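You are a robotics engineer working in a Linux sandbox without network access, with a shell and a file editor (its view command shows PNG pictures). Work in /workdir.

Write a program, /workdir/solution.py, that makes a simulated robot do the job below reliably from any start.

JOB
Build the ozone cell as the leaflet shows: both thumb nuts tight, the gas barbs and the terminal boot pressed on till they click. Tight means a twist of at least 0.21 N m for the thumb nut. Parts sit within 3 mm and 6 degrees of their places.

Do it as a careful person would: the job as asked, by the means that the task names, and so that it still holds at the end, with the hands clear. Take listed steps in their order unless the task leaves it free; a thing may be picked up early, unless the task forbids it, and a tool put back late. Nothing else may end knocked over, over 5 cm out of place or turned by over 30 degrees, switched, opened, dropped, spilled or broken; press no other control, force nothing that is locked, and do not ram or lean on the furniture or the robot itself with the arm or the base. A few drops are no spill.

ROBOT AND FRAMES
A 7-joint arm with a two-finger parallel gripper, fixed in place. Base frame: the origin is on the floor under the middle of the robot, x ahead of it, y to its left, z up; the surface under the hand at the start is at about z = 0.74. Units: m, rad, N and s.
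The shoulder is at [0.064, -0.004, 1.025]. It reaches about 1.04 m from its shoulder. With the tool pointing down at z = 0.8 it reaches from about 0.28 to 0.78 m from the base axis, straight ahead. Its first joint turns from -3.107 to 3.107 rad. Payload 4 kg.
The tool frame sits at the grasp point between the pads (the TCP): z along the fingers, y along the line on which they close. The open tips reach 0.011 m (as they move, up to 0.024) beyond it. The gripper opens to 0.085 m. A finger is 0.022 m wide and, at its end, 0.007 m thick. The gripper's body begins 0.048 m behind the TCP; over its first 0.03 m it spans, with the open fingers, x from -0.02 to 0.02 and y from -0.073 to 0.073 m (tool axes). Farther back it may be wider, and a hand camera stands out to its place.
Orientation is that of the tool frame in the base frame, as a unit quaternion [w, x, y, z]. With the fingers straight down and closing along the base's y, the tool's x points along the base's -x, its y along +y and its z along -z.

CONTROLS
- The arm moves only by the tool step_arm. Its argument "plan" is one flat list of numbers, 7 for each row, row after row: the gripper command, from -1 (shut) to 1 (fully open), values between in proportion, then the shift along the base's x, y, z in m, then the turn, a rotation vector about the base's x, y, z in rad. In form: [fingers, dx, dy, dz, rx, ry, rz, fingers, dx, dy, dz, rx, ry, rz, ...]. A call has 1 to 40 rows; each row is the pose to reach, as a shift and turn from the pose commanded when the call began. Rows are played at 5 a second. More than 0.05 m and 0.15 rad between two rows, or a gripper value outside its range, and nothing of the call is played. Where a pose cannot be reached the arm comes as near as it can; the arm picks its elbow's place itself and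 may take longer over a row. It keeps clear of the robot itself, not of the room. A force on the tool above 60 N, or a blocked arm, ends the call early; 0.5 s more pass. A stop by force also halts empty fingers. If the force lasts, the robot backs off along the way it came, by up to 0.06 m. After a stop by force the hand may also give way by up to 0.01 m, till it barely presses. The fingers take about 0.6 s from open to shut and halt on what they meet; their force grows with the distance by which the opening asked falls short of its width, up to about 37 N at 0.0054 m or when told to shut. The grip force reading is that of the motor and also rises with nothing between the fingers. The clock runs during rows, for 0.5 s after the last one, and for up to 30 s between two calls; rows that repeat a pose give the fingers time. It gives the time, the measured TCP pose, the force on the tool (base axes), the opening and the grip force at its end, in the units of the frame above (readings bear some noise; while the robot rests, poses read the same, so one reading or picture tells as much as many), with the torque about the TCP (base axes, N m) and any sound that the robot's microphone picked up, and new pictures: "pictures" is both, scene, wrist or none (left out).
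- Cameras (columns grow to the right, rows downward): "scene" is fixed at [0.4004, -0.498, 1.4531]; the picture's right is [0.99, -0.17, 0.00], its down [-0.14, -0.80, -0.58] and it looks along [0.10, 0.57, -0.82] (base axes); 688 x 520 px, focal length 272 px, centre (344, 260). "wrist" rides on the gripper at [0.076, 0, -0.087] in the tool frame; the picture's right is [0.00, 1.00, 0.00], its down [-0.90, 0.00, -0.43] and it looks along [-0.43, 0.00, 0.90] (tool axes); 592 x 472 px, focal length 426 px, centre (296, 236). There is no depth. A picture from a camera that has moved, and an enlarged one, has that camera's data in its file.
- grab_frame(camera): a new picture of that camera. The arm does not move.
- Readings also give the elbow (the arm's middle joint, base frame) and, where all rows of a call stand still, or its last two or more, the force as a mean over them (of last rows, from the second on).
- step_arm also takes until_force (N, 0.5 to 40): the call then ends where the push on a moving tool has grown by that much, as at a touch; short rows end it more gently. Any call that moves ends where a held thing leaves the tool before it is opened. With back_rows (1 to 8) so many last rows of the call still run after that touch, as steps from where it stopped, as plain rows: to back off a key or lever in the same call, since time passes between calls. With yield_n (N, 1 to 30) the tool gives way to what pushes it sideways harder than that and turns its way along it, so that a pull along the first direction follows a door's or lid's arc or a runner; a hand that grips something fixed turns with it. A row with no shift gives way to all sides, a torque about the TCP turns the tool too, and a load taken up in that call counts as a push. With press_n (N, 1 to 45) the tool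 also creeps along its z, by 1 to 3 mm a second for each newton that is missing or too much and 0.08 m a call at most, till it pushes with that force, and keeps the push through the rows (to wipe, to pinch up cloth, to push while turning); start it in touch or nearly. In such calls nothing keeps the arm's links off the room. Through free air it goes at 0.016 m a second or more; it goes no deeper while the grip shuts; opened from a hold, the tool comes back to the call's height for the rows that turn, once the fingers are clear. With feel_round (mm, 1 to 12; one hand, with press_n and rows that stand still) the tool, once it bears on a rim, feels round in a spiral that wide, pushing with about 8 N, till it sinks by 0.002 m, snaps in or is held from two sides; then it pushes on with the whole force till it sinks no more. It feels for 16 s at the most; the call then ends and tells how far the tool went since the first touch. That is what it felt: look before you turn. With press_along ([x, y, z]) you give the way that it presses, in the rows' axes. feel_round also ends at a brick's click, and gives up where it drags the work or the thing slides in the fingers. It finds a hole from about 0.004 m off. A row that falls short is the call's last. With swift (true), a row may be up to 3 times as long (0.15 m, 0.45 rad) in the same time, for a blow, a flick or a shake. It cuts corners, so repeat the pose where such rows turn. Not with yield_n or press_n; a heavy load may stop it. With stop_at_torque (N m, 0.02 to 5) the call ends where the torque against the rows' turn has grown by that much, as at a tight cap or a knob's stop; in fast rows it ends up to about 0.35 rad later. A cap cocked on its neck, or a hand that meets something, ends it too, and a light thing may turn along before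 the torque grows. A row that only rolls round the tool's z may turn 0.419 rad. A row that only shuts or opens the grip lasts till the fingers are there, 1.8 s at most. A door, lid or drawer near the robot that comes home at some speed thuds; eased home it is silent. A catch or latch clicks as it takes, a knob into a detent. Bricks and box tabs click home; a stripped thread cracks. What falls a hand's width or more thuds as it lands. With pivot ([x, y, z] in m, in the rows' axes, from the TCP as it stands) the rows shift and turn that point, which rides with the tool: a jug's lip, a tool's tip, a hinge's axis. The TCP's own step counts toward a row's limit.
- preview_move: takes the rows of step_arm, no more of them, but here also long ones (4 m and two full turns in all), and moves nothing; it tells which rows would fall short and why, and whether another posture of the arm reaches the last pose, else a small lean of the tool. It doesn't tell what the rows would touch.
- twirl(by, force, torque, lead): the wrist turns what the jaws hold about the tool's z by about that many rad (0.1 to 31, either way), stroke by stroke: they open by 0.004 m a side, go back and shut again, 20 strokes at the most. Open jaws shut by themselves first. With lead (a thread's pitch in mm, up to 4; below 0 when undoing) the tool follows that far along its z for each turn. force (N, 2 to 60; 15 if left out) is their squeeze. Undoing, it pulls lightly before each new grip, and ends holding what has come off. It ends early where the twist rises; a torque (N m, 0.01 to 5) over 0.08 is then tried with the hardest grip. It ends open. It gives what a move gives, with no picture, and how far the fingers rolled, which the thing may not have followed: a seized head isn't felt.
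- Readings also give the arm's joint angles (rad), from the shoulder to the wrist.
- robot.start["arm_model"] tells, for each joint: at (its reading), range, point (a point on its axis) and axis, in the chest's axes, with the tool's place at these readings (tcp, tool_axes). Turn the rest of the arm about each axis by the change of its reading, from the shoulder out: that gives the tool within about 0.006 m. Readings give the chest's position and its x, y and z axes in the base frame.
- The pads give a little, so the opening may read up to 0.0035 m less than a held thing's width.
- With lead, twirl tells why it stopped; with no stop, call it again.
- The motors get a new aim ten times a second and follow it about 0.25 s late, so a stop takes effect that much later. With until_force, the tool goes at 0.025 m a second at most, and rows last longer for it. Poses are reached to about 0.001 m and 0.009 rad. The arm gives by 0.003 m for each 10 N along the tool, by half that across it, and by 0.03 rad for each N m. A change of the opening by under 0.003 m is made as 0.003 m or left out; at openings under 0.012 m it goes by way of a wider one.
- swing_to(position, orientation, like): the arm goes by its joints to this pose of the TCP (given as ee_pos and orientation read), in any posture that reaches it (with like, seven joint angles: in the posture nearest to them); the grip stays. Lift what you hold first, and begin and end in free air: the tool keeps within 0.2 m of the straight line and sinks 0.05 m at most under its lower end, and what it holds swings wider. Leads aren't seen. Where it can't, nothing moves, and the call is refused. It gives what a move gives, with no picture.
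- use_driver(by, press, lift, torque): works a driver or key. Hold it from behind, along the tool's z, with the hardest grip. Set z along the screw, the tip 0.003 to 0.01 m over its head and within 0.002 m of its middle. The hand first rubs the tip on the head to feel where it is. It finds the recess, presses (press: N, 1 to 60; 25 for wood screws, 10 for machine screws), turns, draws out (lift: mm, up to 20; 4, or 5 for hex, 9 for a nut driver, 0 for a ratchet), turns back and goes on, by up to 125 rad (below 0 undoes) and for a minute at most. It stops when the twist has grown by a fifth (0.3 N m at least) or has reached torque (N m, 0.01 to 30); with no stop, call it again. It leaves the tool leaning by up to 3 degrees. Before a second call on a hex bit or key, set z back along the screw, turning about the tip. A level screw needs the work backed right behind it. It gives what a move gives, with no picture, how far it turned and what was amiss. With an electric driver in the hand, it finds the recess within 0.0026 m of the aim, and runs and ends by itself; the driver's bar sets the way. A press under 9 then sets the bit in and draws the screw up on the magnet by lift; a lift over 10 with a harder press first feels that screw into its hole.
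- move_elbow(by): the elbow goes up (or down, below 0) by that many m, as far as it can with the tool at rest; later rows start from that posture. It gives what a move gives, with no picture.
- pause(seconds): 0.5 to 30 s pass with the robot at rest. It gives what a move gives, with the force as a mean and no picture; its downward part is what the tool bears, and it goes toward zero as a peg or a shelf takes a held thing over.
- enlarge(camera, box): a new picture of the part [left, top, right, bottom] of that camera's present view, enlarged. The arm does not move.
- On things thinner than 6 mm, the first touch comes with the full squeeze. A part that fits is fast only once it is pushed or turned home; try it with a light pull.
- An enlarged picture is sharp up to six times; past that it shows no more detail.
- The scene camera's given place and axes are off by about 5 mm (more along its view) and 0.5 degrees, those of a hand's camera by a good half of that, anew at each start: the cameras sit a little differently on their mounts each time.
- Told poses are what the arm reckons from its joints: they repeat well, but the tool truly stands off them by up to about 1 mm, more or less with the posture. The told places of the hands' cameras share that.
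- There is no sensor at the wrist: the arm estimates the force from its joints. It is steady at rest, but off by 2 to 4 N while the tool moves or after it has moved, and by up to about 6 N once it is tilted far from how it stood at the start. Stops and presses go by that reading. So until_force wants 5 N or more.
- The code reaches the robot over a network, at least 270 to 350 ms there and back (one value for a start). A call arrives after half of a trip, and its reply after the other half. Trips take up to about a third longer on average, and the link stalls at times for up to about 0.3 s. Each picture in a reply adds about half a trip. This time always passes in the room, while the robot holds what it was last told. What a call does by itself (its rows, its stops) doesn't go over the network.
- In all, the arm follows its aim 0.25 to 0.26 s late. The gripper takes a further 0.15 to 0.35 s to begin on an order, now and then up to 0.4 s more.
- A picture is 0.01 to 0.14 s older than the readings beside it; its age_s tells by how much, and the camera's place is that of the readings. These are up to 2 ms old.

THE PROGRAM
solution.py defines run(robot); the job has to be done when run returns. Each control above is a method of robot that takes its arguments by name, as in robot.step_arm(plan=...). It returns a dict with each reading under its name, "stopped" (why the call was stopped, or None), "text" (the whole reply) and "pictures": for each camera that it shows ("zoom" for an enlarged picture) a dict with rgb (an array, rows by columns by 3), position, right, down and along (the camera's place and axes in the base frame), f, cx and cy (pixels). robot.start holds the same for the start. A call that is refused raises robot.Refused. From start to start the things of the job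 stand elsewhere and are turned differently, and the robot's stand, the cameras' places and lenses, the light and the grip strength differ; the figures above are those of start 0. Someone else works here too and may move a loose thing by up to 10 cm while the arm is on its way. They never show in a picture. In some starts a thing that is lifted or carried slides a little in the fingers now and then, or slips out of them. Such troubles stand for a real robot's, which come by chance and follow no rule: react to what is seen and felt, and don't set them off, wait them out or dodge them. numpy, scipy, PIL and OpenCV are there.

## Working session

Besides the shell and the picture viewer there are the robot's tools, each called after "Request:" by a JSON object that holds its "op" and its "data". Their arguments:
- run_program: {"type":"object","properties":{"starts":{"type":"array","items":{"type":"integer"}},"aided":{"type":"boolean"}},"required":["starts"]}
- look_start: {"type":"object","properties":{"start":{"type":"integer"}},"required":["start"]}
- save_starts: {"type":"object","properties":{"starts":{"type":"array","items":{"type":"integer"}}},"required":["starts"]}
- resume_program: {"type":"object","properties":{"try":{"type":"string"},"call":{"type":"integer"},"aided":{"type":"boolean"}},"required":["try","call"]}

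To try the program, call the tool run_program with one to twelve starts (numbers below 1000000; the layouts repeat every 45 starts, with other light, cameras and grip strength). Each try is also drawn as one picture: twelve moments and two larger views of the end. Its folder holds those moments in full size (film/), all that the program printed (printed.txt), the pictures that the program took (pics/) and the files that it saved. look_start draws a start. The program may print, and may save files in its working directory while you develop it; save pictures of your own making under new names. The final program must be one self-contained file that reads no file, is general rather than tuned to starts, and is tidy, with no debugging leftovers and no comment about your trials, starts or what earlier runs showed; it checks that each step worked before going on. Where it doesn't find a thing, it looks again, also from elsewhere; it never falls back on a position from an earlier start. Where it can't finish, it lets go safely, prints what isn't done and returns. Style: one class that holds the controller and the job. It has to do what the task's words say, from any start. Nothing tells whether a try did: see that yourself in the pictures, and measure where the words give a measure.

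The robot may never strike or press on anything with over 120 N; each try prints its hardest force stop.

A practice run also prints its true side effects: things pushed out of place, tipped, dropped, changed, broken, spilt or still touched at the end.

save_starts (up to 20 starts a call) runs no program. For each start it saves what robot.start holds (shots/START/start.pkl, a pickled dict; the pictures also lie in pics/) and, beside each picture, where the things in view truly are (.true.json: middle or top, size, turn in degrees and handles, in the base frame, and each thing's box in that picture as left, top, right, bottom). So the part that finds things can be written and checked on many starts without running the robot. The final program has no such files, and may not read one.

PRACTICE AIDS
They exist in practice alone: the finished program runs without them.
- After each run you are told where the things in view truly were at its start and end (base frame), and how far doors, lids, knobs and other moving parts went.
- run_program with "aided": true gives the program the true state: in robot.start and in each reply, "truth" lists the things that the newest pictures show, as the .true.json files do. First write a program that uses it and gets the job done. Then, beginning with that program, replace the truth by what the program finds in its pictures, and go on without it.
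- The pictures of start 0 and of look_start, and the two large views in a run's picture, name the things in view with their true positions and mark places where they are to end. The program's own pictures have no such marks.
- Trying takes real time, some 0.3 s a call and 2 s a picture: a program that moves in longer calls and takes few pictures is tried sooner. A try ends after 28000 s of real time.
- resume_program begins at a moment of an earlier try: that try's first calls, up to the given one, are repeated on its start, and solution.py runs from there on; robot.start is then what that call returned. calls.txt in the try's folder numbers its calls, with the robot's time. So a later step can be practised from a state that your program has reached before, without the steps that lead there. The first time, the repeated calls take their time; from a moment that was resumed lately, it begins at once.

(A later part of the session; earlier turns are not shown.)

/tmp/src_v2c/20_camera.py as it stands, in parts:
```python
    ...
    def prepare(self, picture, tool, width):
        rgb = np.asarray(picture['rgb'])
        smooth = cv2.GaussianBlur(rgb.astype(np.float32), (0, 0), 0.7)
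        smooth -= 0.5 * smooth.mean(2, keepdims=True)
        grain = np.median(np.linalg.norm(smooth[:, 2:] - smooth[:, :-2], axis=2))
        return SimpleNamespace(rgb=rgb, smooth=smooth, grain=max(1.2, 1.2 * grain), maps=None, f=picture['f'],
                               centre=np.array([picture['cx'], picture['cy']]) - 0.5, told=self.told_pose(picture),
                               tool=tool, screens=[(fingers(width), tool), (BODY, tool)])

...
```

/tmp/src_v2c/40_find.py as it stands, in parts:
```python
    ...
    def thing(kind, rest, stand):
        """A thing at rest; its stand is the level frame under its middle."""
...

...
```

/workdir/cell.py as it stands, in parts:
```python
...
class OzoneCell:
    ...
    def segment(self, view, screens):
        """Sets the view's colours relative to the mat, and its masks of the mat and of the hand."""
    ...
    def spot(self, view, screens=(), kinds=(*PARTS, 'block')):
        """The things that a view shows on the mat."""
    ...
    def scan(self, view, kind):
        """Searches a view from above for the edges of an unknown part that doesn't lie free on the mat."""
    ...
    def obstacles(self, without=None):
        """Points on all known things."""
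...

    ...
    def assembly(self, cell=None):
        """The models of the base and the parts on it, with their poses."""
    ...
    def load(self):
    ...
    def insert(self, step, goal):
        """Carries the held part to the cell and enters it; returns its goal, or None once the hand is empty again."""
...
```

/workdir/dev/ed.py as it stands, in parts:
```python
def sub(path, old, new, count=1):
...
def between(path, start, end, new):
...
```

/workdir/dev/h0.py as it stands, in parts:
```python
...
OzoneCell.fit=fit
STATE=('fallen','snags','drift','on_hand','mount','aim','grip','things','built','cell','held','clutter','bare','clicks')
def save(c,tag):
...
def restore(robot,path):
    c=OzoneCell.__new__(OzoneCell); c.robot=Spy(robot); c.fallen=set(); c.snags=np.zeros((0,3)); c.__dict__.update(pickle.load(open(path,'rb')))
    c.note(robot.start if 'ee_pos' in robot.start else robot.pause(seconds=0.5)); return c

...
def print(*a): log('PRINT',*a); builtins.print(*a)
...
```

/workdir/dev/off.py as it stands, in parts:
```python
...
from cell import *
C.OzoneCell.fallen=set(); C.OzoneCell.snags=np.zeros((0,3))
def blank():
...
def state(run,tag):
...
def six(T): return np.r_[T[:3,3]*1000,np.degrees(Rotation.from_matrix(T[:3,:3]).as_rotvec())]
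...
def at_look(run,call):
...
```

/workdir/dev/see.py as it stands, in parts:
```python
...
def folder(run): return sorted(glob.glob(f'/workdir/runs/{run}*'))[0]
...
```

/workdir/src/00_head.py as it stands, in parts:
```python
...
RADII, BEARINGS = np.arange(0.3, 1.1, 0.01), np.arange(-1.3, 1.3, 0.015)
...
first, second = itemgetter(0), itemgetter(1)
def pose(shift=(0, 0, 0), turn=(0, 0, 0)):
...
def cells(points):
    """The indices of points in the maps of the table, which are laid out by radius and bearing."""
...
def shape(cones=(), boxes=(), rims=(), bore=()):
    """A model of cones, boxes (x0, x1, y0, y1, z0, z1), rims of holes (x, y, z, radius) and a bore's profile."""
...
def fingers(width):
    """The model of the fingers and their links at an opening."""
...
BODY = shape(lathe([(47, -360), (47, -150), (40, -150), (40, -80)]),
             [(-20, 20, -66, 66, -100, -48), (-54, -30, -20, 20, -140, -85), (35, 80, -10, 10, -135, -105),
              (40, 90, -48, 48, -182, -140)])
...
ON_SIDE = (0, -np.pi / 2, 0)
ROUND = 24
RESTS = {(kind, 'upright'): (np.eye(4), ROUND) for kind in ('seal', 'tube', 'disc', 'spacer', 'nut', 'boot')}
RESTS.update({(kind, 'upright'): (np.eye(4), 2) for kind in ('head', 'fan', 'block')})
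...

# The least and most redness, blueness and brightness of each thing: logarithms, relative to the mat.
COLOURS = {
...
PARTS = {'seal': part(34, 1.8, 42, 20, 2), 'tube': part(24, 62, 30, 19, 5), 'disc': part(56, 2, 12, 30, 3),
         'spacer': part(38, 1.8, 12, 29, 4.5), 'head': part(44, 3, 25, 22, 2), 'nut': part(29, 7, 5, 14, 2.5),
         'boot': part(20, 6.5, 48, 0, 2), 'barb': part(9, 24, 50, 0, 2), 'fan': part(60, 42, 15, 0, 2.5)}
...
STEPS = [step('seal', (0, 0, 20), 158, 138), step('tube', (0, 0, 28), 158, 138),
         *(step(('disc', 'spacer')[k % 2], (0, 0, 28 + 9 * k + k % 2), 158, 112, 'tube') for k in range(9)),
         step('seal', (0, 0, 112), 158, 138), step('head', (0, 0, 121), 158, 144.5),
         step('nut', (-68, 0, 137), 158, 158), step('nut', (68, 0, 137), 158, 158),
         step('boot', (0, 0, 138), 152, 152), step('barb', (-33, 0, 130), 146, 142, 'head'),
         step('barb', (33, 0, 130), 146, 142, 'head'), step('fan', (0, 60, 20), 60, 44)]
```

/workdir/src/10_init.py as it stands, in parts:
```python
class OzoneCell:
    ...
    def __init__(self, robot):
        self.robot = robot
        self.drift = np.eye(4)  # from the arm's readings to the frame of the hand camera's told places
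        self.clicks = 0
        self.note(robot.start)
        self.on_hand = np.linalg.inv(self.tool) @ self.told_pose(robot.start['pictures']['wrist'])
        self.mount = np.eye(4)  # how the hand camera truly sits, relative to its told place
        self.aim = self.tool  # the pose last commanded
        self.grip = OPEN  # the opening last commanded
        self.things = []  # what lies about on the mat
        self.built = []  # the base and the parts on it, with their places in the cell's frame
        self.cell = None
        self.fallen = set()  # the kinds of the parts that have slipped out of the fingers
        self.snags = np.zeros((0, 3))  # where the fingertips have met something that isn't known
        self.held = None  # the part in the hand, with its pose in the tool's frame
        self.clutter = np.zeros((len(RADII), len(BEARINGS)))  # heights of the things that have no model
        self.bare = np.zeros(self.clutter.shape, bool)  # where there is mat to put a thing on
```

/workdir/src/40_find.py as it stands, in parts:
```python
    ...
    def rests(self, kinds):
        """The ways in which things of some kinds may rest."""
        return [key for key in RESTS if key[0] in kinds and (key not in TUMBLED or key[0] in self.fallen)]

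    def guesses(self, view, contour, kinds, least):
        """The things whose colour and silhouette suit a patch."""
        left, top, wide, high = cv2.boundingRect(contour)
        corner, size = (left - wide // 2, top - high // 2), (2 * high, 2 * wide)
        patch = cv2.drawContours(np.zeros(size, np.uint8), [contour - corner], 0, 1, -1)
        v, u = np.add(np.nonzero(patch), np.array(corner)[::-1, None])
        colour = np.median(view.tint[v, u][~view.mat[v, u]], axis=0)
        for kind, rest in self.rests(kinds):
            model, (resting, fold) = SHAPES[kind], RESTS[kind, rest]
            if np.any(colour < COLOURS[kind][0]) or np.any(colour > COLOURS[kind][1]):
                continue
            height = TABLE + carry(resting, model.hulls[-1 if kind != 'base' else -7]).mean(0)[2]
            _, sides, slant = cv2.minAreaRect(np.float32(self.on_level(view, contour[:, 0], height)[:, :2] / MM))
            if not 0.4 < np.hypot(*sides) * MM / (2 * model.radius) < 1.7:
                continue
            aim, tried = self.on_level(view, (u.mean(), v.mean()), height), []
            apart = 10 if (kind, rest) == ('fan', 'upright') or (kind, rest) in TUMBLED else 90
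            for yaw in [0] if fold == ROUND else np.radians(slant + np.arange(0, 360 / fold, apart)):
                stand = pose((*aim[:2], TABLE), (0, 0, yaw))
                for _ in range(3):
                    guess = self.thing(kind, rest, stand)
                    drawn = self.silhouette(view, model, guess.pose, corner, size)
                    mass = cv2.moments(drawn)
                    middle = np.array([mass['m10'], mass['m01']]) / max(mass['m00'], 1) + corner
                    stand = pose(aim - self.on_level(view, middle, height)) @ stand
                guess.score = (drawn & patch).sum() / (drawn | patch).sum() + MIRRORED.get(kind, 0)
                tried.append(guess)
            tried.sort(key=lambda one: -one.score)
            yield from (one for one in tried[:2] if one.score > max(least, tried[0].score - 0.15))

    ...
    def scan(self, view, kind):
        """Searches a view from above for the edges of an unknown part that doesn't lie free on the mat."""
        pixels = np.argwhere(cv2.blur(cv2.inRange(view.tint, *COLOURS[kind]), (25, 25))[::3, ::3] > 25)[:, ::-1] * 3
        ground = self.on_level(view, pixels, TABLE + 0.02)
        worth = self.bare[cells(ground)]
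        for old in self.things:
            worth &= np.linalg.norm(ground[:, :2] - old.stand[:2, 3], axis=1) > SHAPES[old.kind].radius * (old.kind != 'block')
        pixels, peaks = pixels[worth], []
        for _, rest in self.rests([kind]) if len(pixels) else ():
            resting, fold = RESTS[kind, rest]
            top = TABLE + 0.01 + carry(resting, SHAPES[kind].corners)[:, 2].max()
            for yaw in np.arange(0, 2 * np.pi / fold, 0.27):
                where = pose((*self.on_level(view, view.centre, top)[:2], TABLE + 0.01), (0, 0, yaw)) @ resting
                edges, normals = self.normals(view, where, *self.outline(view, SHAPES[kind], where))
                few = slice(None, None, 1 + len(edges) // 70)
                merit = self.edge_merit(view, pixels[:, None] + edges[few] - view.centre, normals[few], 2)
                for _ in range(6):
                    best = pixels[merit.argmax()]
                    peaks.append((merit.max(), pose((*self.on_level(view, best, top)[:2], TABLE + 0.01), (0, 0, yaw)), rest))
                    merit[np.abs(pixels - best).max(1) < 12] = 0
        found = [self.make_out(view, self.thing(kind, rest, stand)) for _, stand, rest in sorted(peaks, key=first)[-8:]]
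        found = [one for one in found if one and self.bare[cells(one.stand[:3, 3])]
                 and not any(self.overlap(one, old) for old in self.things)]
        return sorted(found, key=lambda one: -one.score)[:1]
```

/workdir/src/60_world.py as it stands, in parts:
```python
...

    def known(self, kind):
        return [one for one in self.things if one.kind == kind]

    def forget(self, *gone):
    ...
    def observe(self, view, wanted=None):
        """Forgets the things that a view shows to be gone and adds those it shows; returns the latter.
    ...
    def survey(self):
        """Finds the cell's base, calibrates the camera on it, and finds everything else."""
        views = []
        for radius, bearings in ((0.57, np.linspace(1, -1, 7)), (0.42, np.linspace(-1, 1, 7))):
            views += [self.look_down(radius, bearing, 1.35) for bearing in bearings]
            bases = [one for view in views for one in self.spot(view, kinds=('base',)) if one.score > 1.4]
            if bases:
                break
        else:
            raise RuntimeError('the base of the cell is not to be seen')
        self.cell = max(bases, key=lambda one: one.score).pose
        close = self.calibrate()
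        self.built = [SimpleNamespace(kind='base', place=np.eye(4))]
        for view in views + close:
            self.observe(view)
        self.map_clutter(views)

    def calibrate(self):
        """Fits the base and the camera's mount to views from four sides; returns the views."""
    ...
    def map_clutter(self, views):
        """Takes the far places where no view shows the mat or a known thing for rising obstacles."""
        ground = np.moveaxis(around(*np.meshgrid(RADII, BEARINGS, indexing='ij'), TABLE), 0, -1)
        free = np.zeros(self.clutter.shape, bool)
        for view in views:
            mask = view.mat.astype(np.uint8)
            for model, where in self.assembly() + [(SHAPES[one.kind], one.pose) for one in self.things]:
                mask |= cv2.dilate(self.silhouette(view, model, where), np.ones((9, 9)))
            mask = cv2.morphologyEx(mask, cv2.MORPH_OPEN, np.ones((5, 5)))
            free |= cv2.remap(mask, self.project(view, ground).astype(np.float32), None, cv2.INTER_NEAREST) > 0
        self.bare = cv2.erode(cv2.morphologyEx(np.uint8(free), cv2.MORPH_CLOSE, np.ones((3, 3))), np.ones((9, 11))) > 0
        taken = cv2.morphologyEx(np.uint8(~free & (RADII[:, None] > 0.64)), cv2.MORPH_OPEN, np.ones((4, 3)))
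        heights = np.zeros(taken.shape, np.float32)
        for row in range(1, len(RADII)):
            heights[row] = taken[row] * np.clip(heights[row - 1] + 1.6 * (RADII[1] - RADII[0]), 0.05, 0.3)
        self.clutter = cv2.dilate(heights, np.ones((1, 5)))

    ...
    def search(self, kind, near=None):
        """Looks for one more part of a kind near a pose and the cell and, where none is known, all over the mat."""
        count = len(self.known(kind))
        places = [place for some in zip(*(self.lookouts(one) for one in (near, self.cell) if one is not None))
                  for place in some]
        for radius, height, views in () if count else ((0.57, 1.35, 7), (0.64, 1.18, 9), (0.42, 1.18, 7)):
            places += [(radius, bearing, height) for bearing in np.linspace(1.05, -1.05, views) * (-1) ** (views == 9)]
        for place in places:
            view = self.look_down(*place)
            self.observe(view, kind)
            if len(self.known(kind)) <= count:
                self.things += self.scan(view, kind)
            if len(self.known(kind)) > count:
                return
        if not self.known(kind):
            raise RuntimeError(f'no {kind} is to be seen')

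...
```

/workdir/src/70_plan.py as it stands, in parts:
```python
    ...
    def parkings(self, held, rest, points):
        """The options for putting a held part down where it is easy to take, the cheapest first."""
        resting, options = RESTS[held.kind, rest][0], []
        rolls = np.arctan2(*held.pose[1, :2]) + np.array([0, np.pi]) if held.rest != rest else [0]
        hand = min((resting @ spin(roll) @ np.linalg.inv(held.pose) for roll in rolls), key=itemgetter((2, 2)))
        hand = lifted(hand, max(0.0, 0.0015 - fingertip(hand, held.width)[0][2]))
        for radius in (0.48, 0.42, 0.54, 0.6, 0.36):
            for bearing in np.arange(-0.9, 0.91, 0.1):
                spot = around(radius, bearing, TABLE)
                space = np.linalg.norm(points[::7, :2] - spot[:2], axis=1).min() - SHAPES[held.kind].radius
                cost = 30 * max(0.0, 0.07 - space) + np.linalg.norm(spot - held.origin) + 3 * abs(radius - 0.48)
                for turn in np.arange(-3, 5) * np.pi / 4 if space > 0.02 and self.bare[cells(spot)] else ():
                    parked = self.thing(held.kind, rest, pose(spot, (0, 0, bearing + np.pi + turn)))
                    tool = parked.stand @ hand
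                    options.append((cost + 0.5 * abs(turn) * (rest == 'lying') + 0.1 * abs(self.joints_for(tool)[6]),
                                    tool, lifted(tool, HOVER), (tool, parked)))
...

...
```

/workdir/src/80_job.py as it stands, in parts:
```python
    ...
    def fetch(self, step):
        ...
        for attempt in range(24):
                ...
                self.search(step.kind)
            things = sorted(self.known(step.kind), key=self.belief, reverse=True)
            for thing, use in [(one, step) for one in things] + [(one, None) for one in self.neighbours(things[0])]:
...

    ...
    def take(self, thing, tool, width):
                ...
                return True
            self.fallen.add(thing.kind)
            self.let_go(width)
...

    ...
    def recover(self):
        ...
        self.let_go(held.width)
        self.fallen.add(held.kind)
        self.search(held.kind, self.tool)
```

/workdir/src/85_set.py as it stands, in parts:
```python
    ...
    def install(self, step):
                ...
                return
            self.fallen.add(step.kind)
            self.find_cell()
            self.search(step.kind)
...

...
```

View /tmp/a.png

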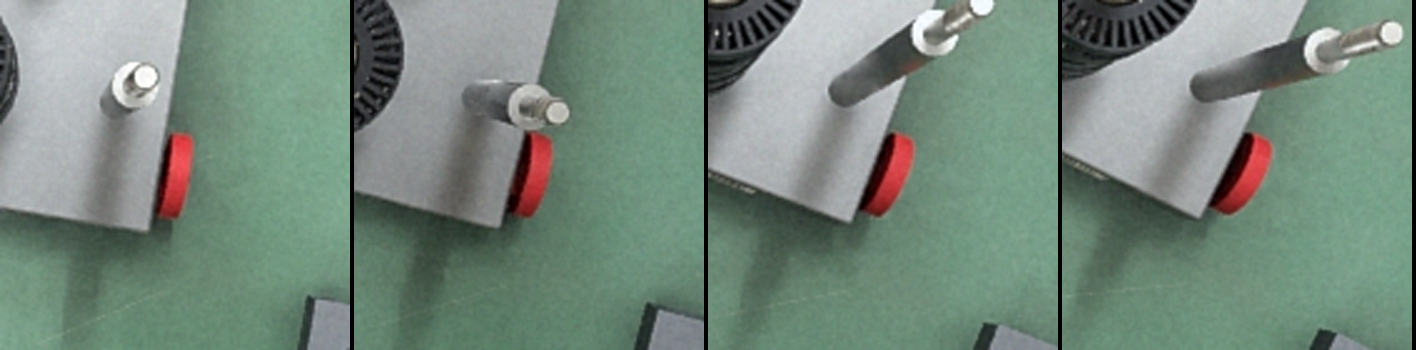

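```bash
cd /workdir; cat > /tmp/v2.py <<'EOF'
import sys,time; sys.path.insert(0,'/workdir/dev')
from off import *
run,step,kind=sys.argv[1:4]
for call in map(int,sys.argv[4:]):
    c,v=at_look(run,call); s=state(run,'step'+step); c.bare,c.clutter=s.bare,s.clutter; c.fallen={kind}
    found=c.spot(v,c.assembly()+c.load()); mo=c.make_out; tried=[]
    def make_out(v,t):
        r=mo(v,t); tried.append(f"{t.rest[0]}{(t.stand[:2,3]*1000).round()}{np.degrees(np.arctan2(*t.stand[1::-1,0])):.0f}"+(f'={r.score:.2f}' if r else '')); return r
    c.make_out=make_out; t=time.time(); r=c.scan(v,kind)
    print(call,[(f.rest,(f.stand[:2,3]*1000).round(),round(f.score,2)) for f in found if f.kind==kind],f'{time.time()-t:.1f}s',[(f.rest,six(f.stand).round(),round(f.score,2)) for f in r],' '.join(tried))
EOF
python3 /tmp/v2.py 027_start14 11 seal 291 293 295 297 299 301
```

```text
291 [] 1.2s [] u[520.  14.]0 l[518.  20.]0 l[518.  20.]155 l[518.  20.]139 l[518.  20.]77 l[518.  20.]124 l[518.  20.]93 l[518.  20.]108
293 [] 0.0s [] 
295 [] 1.2s [] l[514.  20.]155 u[521.  13.]0 l[514.  20.]62 l[514.  20.]139 l[514.  20.]77 l[514.  20.]124 l[514.  20.]93 l[514.  20.]108
297 [] 0.0s [] 
299 [] 1.5s [] l[522.  18.]124 l[522.  18.]139 l[522.  21.]0 l[522.  21.]155 l[522.  21.]62 l[522.  21.]77 l[522.  18.]93 l[522.  18.]108
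301 [] 1.4s [('lying', array([522.,  17., 757., -18., -21.,  93.]), 1.23)] l[525.  10.]108 l[525.  21.]0 l[525.  10.]62 l[525.  21.]62 l[525.  18.]77 l[525.  18.]124 l[525.  21.]108 l[525.  15.]93=1.23
```

```bash
cd /workdir; cat > /tmp/v3.py <<'EOF'
import sys,time; sys.path.insert(0,'/workdir/dev')
from off import *
ims=[]
for run in sys.argv[1:]:
    s=state(run,'step0')
    X,Y=np.meshgrid(np.arange(1.1,0.2,-0.003),np.arange(0.75,-0.75,-0.003),indexing='ij'); P=np.c_[X.ravel(),Y.ravel(),0*X.ravel()]
    i=cells(P); im=np.stack([np.uint8(s.clutter[i]/0.3*255),s.bare[i]*np.uint8(160),0*np.uint8(s.bare[i])],-1).reshape(*X.shape,3).copy()
    for p in s.obstacles():
        u,v=int((0.75-p[1])/0.003),int((1.1-p[0])/0.003)
        if 0<=u<im.shape[1] and 0<=v<im.shape[0]: im[v,u]=255
    ims.append(im)
Image.fromarray(np.vstack([np.hstack(ims[:3]),np.hstack(ims[3:])])).save('/tmp/a.png')
EOF
python3 /tmp/v3.py 027_start14 027_start11 027_start13 027_start16 027_start17 027_start18
```

```text
(no output)
```

View /tmp/a.png

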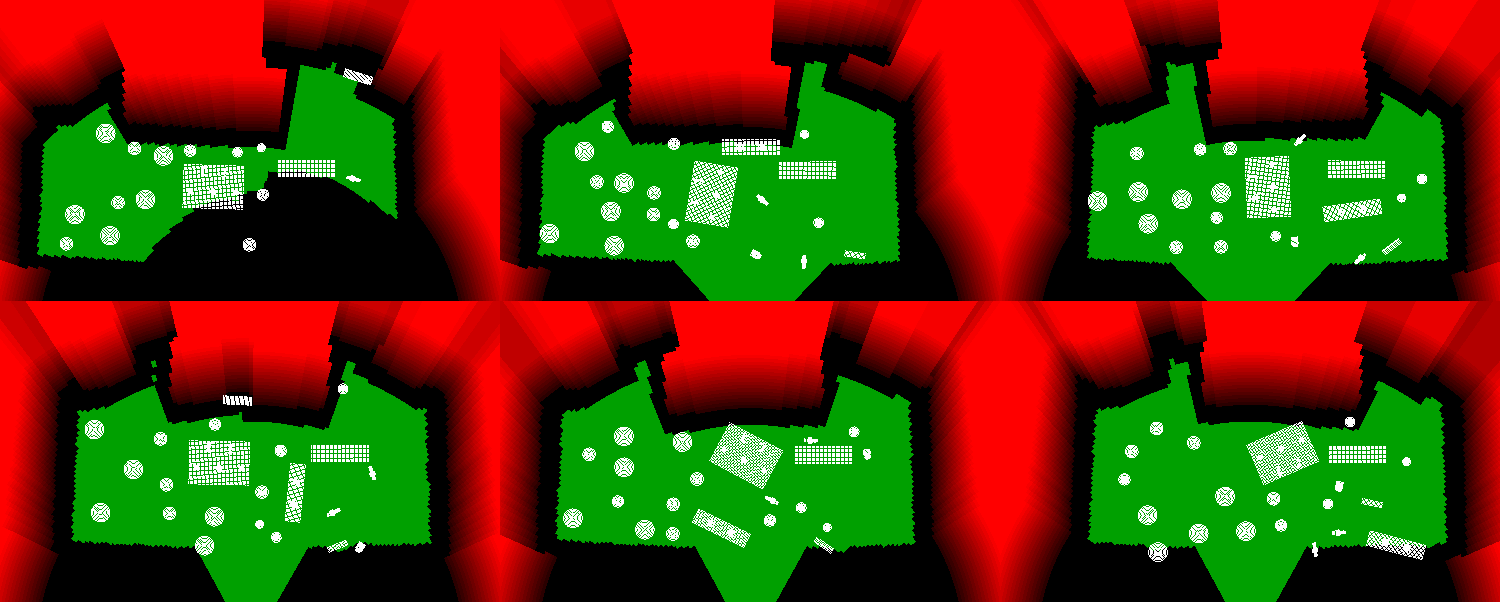

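```bash
cd /workdir; grep -n 'grab_frame\|^observe' runs/027_start14/log.txt | head -26 | cut -c1-330; cat > /tmp/v4.py <<'EOF'
import sys,time; sys.path.insert(0,'/workdir/dev')
from off import *
run=sys.argv[1]; ims=[]; ms=[]
s=state(run,'step0')
for call in map(int,sys.argv[2:]):
    c,v=at_look(run,call); c.segment(v,[]); ims.append(v.rgb); m=v.rgb.copy(); m[v.mat]=(0,0,0); m[v.hidden]=(60,0,90); ms.append(m)
Image.fromarray(np.vstack([np.hstack(ims),np.hstack(ms)])).save('/tmp/a.png')
EOF
python3 /tmp/v4.py 027_start14 $(grep -o '#[0-9]* grab_frame' runs/027_start14/log.txt | sed -n '3p;4p;6p' | tr -dc '0-9\n')
```

```text
2:   #2 grab_frame
4:   #4 grab_frame
6:   #6 grab_frame
8:   #8 grab_frame
10:   #10 grab_frame
12:   #12 grab_frame
14:   #14 grab_frame
16:   #16 grab_frame
18:   #18 grab_frame
20:   #20 grab_frame
22:   #22 grab_frame
27:observe  -> (spacer/u[369. 551.]s1.76 spacer/u[493. 397.]s1.73 disc/u[393. 421.]s1.73 disc/u[701. 434.]s1.69 disc/u[502. 315.]s1.69 disc/u[635. 261.]s1.68 seal/u[651. 180.]s1.67 disc/u[457. 526.]s1.64 spacer/u[656. 348.]s1.61) 0.4s
28:observe  -> (seal/u[650. 180.]s1.85 disc/u[634. 260.]s1.75 nut/u[645.  38.]s1.75 disc/u[700. 433.]s1.74 disc/u[501. 314.]s1.74 spacer/u[493. 396.]s1.72 spacer/u[656. 347.]s1.70 disc/u[393. 420.]s1.66 spacer/u[369. 551.]s1.66 disc/u[457. 526.]s1.60) 0.5s
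29:observe  -> (seal/u[650. 179.]s1.96 tube/u[657. -33.]s1.85 nut/u[645.  37.]s1.72 disc/u[634. 259.]s1.71 spacer/u[655. 347.]s1.66 disc/u[700. 433.]s1.66 spacer/u[492. 396.]s1.65 disc/u[501. 314.]s1.62 disc/u[456. 525.]s1.61) 0.6s
30:observe  -> (seal/u[650. 179.]s1.82 tube/u[657. -33.]s1.76 nut/u[644.  37.]s1.74 block/u[ 594. -170.]s1.70 spacer/u[655. 347.]s1.68 disc/u[633. 259.]s1.67 barb/l[ 564. -310.]s1.57) 0.4s
31:observe  -> (tube/u[656. -34.]s1.86 nut/u[644.  36.]s1.69 block/u[ 594. -170.]s1.64 tube/l[ 869. -324.]s1.41 barb/l[ 563. -311.]s1.38) 0.4s
32:observe  -> (barb/l[ 563. -311.]s1.50) 0.1s
33:observe  -> () 0.0s
34:observe  -> () 0.1s
37:observe  -> (seal/u[649. 179.]s1.86 seal/u[517. -39.]s1.83 disc/u[633. 260.]s1.75) 0.4s
43:observe  -> (spacer/u[366.   2.]s1.72 nut/u[644.  38.]s1.68) 0.6s
51:observe  -> (seal/u[648. 180.]s1.86 seal/u[516. -39.]s1.84 disc/u[632. 260.]s1.77 nut/u[643.  38.]s1.70) 0.9s
57:   #25 grab_frame
58:observe  -> (disc/u[632. 260.]s1.92 seal/u[648. 180.]s1.86) 0.1s
67:   #31 grab_frame
82:   #39 grab_frame
```

View /tmp/a.png

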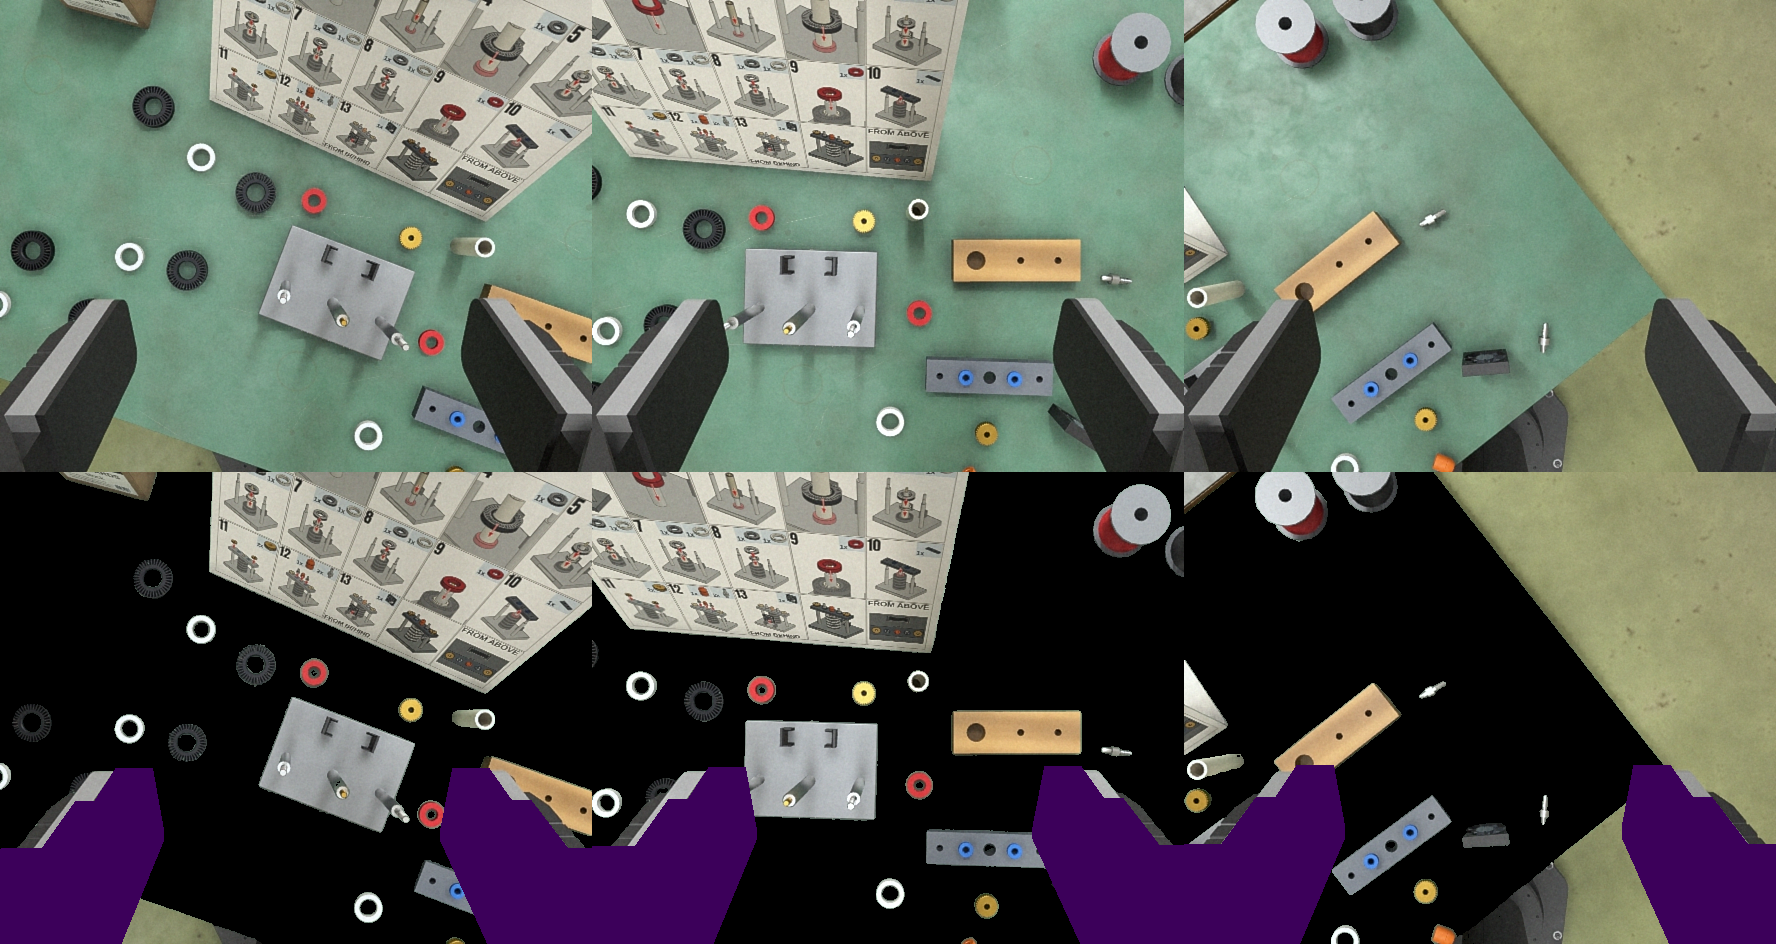

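```bash
cd /workdir; sed -i 's/c,v=at_look(run,call); c.segment(v,\[\])/c,v=at_look(run,call); c.mount=s.mount; c.segment(v,s.assembly())/' /tmp/v4.py; python3 /tmp/v4.py 027_start14 6 8 12; python3 - <<'EOF'
import sys; sys.path.insert(0,'/workdir/dev')
from off import *
for r in sorted(glob.glob('runs/02[567]_*')):
    s=state(r[5:],'step0') if glob.glob(r+'/state_step0.pkl') else None
    s=pickle.load(open(r+'/state_step0.pkl','rb')); print(r,six(s['mount']),len(s['things']))
EOF
```

```text
runs/025_start0 [ 0.49  1.82 -1.23  0.25  0.12  0.01] 21
runs/025_start1 [ 1.71 -2.13  7.75 -0.08 -0.13 -0.13] 21
runs/025_start12 [ 2.23  1.67  1.33 -0.02 -0.19 -0.17] 20
runs/025_start15 [0.59 1.8  0.07 0.22 0.1  0.01] 20
runs/025_start3 [-1.6  -0.38  3.2   0.14 -0.05 -0.03] 20
runs/025_start4 [-0.26 -0.29 -4.09  0.03 -0.09 -0.08] 20
runs/025_start5 [-0.   -2.74 -0.22 -0.05 -0.07 -0.13] 20
runs/025_start8 [-3.99  1.04 -0.12  0.05  0.02 -0.06] 20
runs/026_start10 [-2.46 -0.54  3.09  0.26 -0.33 -0.06] 20
runs/026_start12 [ 2.17  1.62  1.41 -0.02 -0.17 -0.24] 20
runs/026_start2 [-1.88 -3.12 -6.82  0.18 -0.02  0.07] 20
runs/026_start4 [-0.19 -0.3  -4.03  0.02 -0.11 -0.01] 21
runs/026_start5 [ 0.15 -2.65 -0.2  -0.05 -0.1  -0.08] 20
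runs/026_start6 [-0.55  1.57 -0.3   0.01 -0.04  0.01] 21
runs/026_start7 [-0.81 -2.85  4.03  0.27  0.32  0.13] 20
runs/026_start9 [-0.17 -1.63 -3.59  0.08 -0.23 -0.13] 21
runs/027_start11 [ 3.48 -0.68 -1.65  0.33  0.3   0.04] 20
runs/027_start13 [ 3.68  1.27 -0.89 -0.12 -0.2  -0.12] 20
runs/027_start14 [-0.93  4.1  12.65  0.15  0.13  0.02] 16
runs/027_start16 [ 3.57  2.82  1.5  -0.04  0.13  0.  ] 21
runs/027_start17 [-0.59 -0.63 -3.64  0.12 -0.17 -0.01] 20
runs/027_start18 [ 3.14 -0.17 -5.11  0.35 -0.34 -0.14] 20
runs/027_start19 [-2.37 -1.21 -0.54  0.14  0.26  0.14] 20
runs/027_start46 [-3.23  0.26  0.76  0.22 -0.06  0.08] 20
```

View /tmp/a.png

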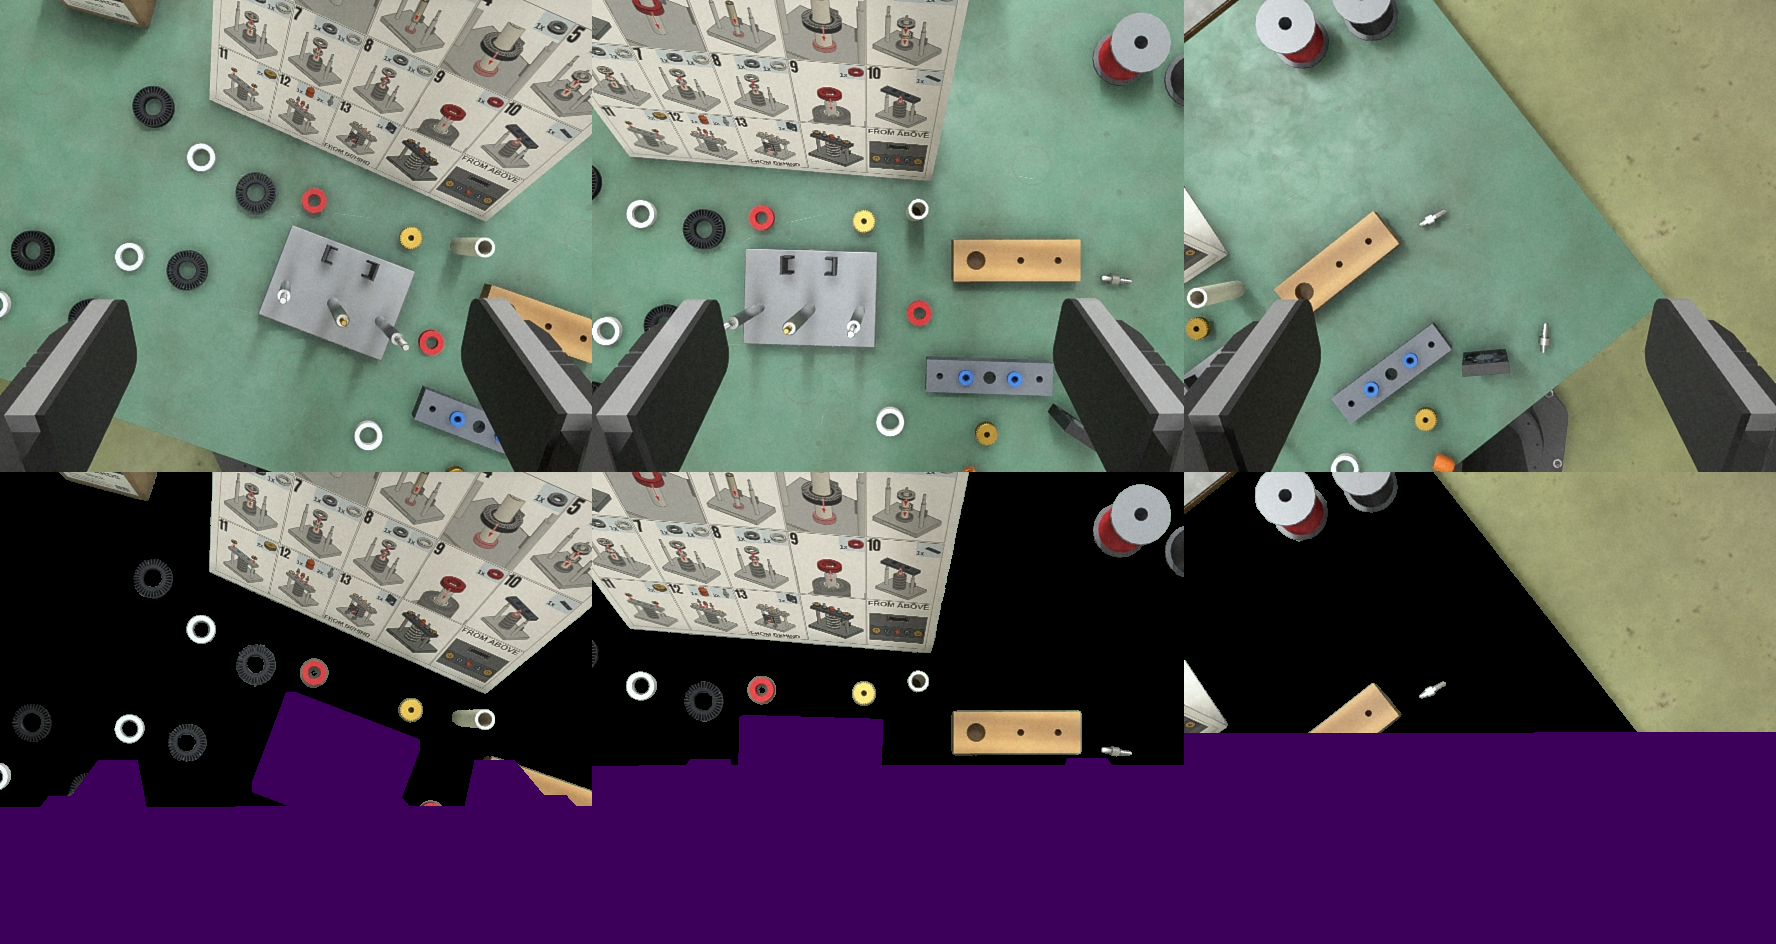

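```bash
cd /workdir; cat > /tmp/e3.py <<'EOF'
import sys; sys.path.insert(0,'/workdir/dev')
from ed import *
sub('20_camera.py', "screens=[(fingers(width), tool), (BODY, tool)])", "screens=[(fingers(width), tool)])")
sub('60_world.py', """            self.observe(view)
        self.map_clutter(views)""", """            self.observe(view)
        for kind in PARTS:
            self.forget(*self.known(kind)[sum(step.kind == kind for step in STEPS):])
        self.map_clutter(views)""")
sub('60_world.py', """    def known(self, kind):
        return [one for one in self.things if one.kind == kind]""", """    def known(self, kind):
        \"\"\"The known things of a kind, the most certain first.\"\"\"
        return sorted((one for one in self.things if one.kind == kind), key=self.belief, reverse=True)""")
sub('80_job.py', "things = sorted(self.known(step.kind), key=self.belief, reverse=True)", "things = self.known(step.kind)")
EOF
python3 /tmp/e3.py; ./build.sh; cat > dev/resurvey.py <<'EOF'
"redo the survey's observing and mapping offline"
import sys; sys.path.insert(0,'/workdir/dev')
from off import *
from collections import Counter
def resurvey(run):
    s=state(run,'step0'); t=open(see.folder(run)+'/log.txt').read().split('==== step 0')[0]
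    calls=[int(m) for m in re.findall(r'#(\d+) grab_frame',t)]; views=[at_look(run,k)[1] for k in calls]; s.things=[]; s.held=None; s.fallen=set()
    for v in views: s.observe(v)
    extra=[]
    for kind in PARTS:
        x=s.known(kind)[sum(st.kind==kind for st in STEPS):]; extra+=x; s.forget(*x)
    s.map_clutter([v for v in views if v.tool[2,3]>1.1]); return s,extra
if __name__=='__main__':
  for run in sys.argv[1:]:
    s,extra=resurvey(run); n=Counter(t.kind for t in s.things); want=Counter(st.kind for st in STEPS)+Counter(['block'])
    print(run,'missing',dict(want-n),'more',dict(n-want),'dropped',[(t.kind,(t.stand[:2,3]*1000).round(),round(t.score,2)) for t in extra],'low',[(t.kind,round(t.score,2)) for t in s.things if t.score<1.5])
EOF
python3 dev/resurvey.py $(ls runs | grep '^02[67]_')
```

```text
026_start10 missing {} more {} dropped [] low [('barb', np.float64(1.48)), ('barb', np.float64(1.49))]
026_start12 missing {} more {} dropped [] low [('barb', np.float64(1.44)), ('barb', np.float64(1.42))]
026_start2 missing {} more {} dropped [] low [('barb', np.float64(1.39)), ('block', np.float64(1.48))]
026_start4 missing {} more {} dropped [('tube', array([ 884., -276.]), np.float64(1.47))] low [('tube', np.float64(1.4)), ('barb', np.float64(1.32)), ('barb', np.float64(1.47))]
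026_start5 missing {} more {} dropped [] low [('barb', np.float64(1.49)), ('barb', np.float64(1.41))]
026_start6 missing {} more {} dropped [('tube', array([719., -11.]), np.float64(1.4))] low [('barb', np.float64(1.35))]
026_start7 missing {} more {} dropped [] low [('barb', np.float64(1.26)), ('barb', np.float64(1.38))]
026_start9 missing {} more {} dropped [('tube', array([806.,  79.]), np.float64(1.54))] low [('barb', np.float64(1.46)), ('disc', np.float64(1.46)), ('barb', np.float64(1.33))]
027_start11 missing {} more {} dropped [] low [('barb', np.float64(1.36)), ('barb', np.float64(1.43))]
027_start13 missing {} more {} dropped [] low [('barb', np.float64(1.5))]
027_start14 missing {} more {} dropped [('tube', array([ 869., -324.]), np.float64(1.41))] low [('barb', np.float64(1.48))]
027_start16 missing {} more {} dropped [('tube', array([801.,  37.]), np.float64(1.65))] low [('barb', np.float64(1.38))]
027_start17 missing {} more {} dropped [] low [('barb', np.float64(1.41)), ('barb', np.float64(1.48))]
027_start18 missing {} more {} dropped [] low [('barb', np.float64(1.46)), ('barb', np.float64(1.4))]
027_start19 missing {} more {} dropped [] low []
027_start46 missing {} more {} dropped [] low [('barb', np.float64(1.47)), ('barb', np.float64(1.46))]
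```

```bash
cd /workdir; cat > /tmp/v5.py <<'EOF'
import sys; sys.path.insert(0,'/workdir/dev')
from resurvey import *
for run in ('026_start4','026_start6','026_start9','027_start16'):
    s,extra=resurvey(run)
    print(run,[(t.kind,t.rest,(t.stand[:2,3]*1000).round(),round(float(t.score),2),round(float(t.range),2)) for t in extra+s.known('tube')])
EOF
python3 /tmp/v5.py; grep -h '^observe' runs/026_start4/log.txt | head -14 | grep -o 'tube/[^s]*s[0-9.]*'
```

```text
026_start4 [('tube', 'upright', array([ 884., -276.]), 1.47, 0.72), ('tube', 'lying', array([813., -55.]), 1.4, 0.39)]
026_start6 [('tube', 'lying', array([719., -11.]), 1.4, 0.72), ('tube', 'upright', array([655., -21.]), 1.83, 0.35)]
026_start9 [('tube', 'lying', array([806.,  79.]), 1.54, 0.39), ('tube', 'upright', array([ 712., -158.]), 1.82, 0.42)]
027_start16 [('tube', 'lying', array([801.,  37.]), 1.65, 0.36), ('tube', 'upright', array([431., -29.]), 1.86, 0.43)]
tube/u[ 884. -276.]s1.47
tube/l[813. -55.]s1.40
tube/u[ 881. -272.]s1.83
```

```bash
cd /workdir; cat > /tmp/e4.py <<'EOF'
import sys; sys.path.insert(0,'/workdir/dev')
from ed import *
sub('60_world.py', """        for kind in PARTS:
            self.forget(*self.known(kind)[sum(step.kind == kind for step in STEPS):])
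""", "")
between('00_head.py', "RESTS = {(kind", "# The least and most redness", '''RESTS = {(kind, 'upright'): (np.eye(4), ROUND) for kind in ('seal', 'tube', 'disc', 'spacer', 'nut')}
RESTS.update({(kind, 'upright'): (np.eye(4), 2) for kind in ('head', 'fan', 'block')})
RESTS.update({('base', 'upright'): (np.eye(4), 1),
              ('barb', 'lying'): (pose((0.020, 0, 0.008), ON_SIDE), 1),
              ('boot', 'lying'): (pose((0.014, 0, 0.010), ON_SIDE), 1)})
# These are thought of only once a part has gone astray.
TUMBLED = {('boot', 'upright'): (np.eye(4), ROUND),
           ('nut', 'inverted'): (pose((0, 0, 0.014), (0, np.pi, 0)), ROUND),
           ('nut', 'lying'): (pose((0.0095, 0, 0.0146), ON_SIDE), 1),
           ('seal', 'lying'): (pose((0.004, 0, 0.0169), ON_SIDE), 2),
           ('spacer', 'lying'): (pose((0.004, 0, 0.0189), ON_SIDE), 2),
           ('disc', 'lying'): (pose((0.005, 0, 0.0279), ON_SIDE), 2),
           ('tube', 'lying'): (pose((0.042, 0, 0.012), ON_SIDE), 2),
           ('fan', 'lying'): (pose((0.030, 0, 0.0075), ON_SIDE), 4)}
RESTS.update(TUMBLED)

''')
sub('10_init.py', "self.fallen = set()  # the kinds of the parts that have slipped out of the fingers", "self.astray = set()  # the kinds of the parts that have slipped or have gone missing")
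sub('10_init.py', "self.bare = np.zeros(self.clutter.shape, bool)  # where there is mat to put a thing on", "self.inland = np.zeros(self.clutter.shape)  # how far it is to the end of the free mat")
sub('40_find.py', "key[0] in self.fallen", "key[0] in self.astray")
sub('40_find.py', """            tried.append(guess)
            inside = self.silhouette""", """            if (guess.kind, guess.rest) in TUMBLED and not self.on_mat(guess.stand[:3, 3]):
                continue
            tried.append(guess)
            inside = self.silhouette""")
sub('40_find.py', """    def guesses(self""", """    def on_mat(self, points, margin=0.015):
        return self.inland[cells(points)] > margin

    def guesses(self""")
sub('40_find.py', "worth = self.bare[cells(ground)]", "worth = self.on_mat(ground)")
sub('40_find.py', "one and self.bare[cells(one.stand[:3, 3])]", "one and self.on_mat(one.stand[:3, 3])")
sub('60_world.py', """        self.bare = cv2.erode(cv2.morphologyEx(np.uint8(free), cv2.MORPH_CLOSE, np.ones((3, 3))), np.ones((9, 11))) > 0
""", """        closed = cv2.morphologyEx(np.uint8(free), cv2.MORPH_CLOSE, np.ones((3, 3)))
        self.inland = cv2.distanceTransform(closed, cv2.DIST_L2, 3) * (RADII[1] - RADII[0])
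""")
sub('70_plan.py', "self.bare[cells(spot)]", "self.on_mat(spot, 0.05)")
sub('80_job.py', """        self.fallen.add(held.kind)
""", "")
sub('80_job.py', "self.fallen.add(thing.kind)", "self.astray.add(thing.kind)")
sub('85_set.py', """            self.fallen.add(step.kind)
""", "")
sub('60_world.py', """        count = len(self.known(kind))
""", """        self.astray.add(kind)
        count = len(self.known(kind))
""")
EOF
python3 /tmp/e4.py; ./build.sh; sed -i "s/'fallen'/'astray'/; s/c.fallen=set()/c.astray=set()/; s/'bare'/'inland'/g" dev/h0.py; sed -i 's/C.OzoneCell.fallen=set()/C.OzoneCell.astray=set(); C.OzoneCell.inland=np.ones((len(RADII),len(BEARINGS)))/' dev/off.py; sed -i 's/fallen/astray/' dev/t_rest.py dev/resurvey.py /tmp/v2.py
python3 - <<'EOF'
s=open('/workdir/dev/resurvey.py').read()
s=s.replace("""    for kind in PARTS:
        x=s.known(kind)[sum(st.kind==kind for st in STEPS):]; extra+=x; s.forget(*x)
""","")
open('/workdir/dev/resurvey.py','w').write(s)
s=open('/tmp/v2.py').read()
s=s.replace("from off import *","from resurvey import *").replace("for call in","s=resurvey(run)[0]\nfor call in",1).replace("s=state(run,'step'+step); c.bare,c.clutter=s.bare,s.clutter","c.inland,c.clutter=s.inland,s.clutter")
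open('/tmp/v2.py','w').write(s)
EOF
python3 dev/resurvey.py $(ls runs | grep '^02[67]_') | cut -c1-60; python3 /tmp/v2.py 027_start14 11 seal 291 293 295 297 299 301
```

```text
026_start10 missing {} more {} dropped [] low [('barb', np.f
026_start12 missing {} more {} dropped [] low [('barb', np.f
026_start2 missing {} more {} dropped [] low [('barb', np.fl
026_start4 missing {} more {} dropped [] low [('tube', np.fl
026_start5 missing {} more {} dropped [] low [('barb', np.fl
026_start6 missing {} more {} dropped [] low [('barb', np.fl
026_start7 missing {} more {} dropped [] low [('barb', np.fl
026_start9 missing {} more {} dropped [] low [('barb', np.fl
027_start11 missing {} more {} dropped [] low [('barb', np.f
027_start13 missing {} more {} dropped [] low [('barb', np.f
027_start14 missing {} more {} dropped [] low [('barb', np.f
027_start16 missing {} more {} dropped [] low [('barb', np.f
027_start17 missing {} more {} dropped [] low [('barb', np.f
027_start18 missing {} more {} dropped [] low [('barb', np.f
027_start19 missing {} more {} dropped [] low []
027_start46 missing {} more {} dropped [] low [('barb', np.f
291 [] 1.1s [('lying', array([503.,  16., 748., -15., -16.,  87.]), 1.49)] l[484.  18.]77=1.38 l[506.  24.]124 l[510.  19.]93=1.49 l[518.  26.]124 l[515.  25.]108 l[499.  17.]108=1.45 l[496.  17.]77=1.45 l[499.  17.]93=1.44
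293 [] 1.0s [('lying', array([496.,  20., 750.,   8.,   2.,  90.]), 1.5)] l[503.  25.]124=1.28 l[515.  22.]124=1.27 l[510.  17.]77=1.29 l[510.  17.]93=1.30 l[512.  24.]108=1.26 l[501.  21.]108=1.50 l[498.  20.]77=1.44 l[498.  20.]93=1.50
295 [] 1.2s [('lying', array([495.,  19., 746.,   5.,   1.,  90.]), 1.45)] l[501.  24.]77=1.41 l[489.  32.]77=1.31 l[504.  23.]93=1.45 l[508.  21.]108=1.42 l[489.  23.]62=1.34 l[495.  23.]108=1.40 l[490.  21.]77=1.34 l[493.  22.]93=1.37
297 [] 1.2s [('lying', array([497.,  16., 740.,   0.,  -0.,  89.]), 1.53)] l[493.  16.]62=1.53 l[502.  29.]93 l[505.  31.]108 l[504.  27.]124 l[495.  26.]108=1.48 l[488.  26.]62 l[490.  23.]77=1.41 l[492.  25.]93=1.35
299 [] 1.5s [('lying', array([500.,  14., 745.,  -4.,  -6.,  88.]), 1.43)] l[513.  13.]108=1.30 l[513.  13.]77=1.30 l[490.  14.]77=1.41 l[510.  13.]93=1.41 l[499.  11.]62=1.43 l[502.  13.]108=1.41 l[502.  13.]77=1.41 l[499.  14.]93=1.41
301 [('lying', array([497.,  15.]), np.float64(1.7))] 1.3s [('lying', array([497.,  15., 740.,  -0.,   0.,  89.]), 1.59)] l[502.  18.]124=1.59 l[491.  14.]77=1.59 l[491.  14.]93=1.59 l[514.  15.]93=1.37 l[497.  20.]62=1.54 l[502.  18.]108=1.59 l[503.  15.]77=1.59 l[503.  15.]93=1.59
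```

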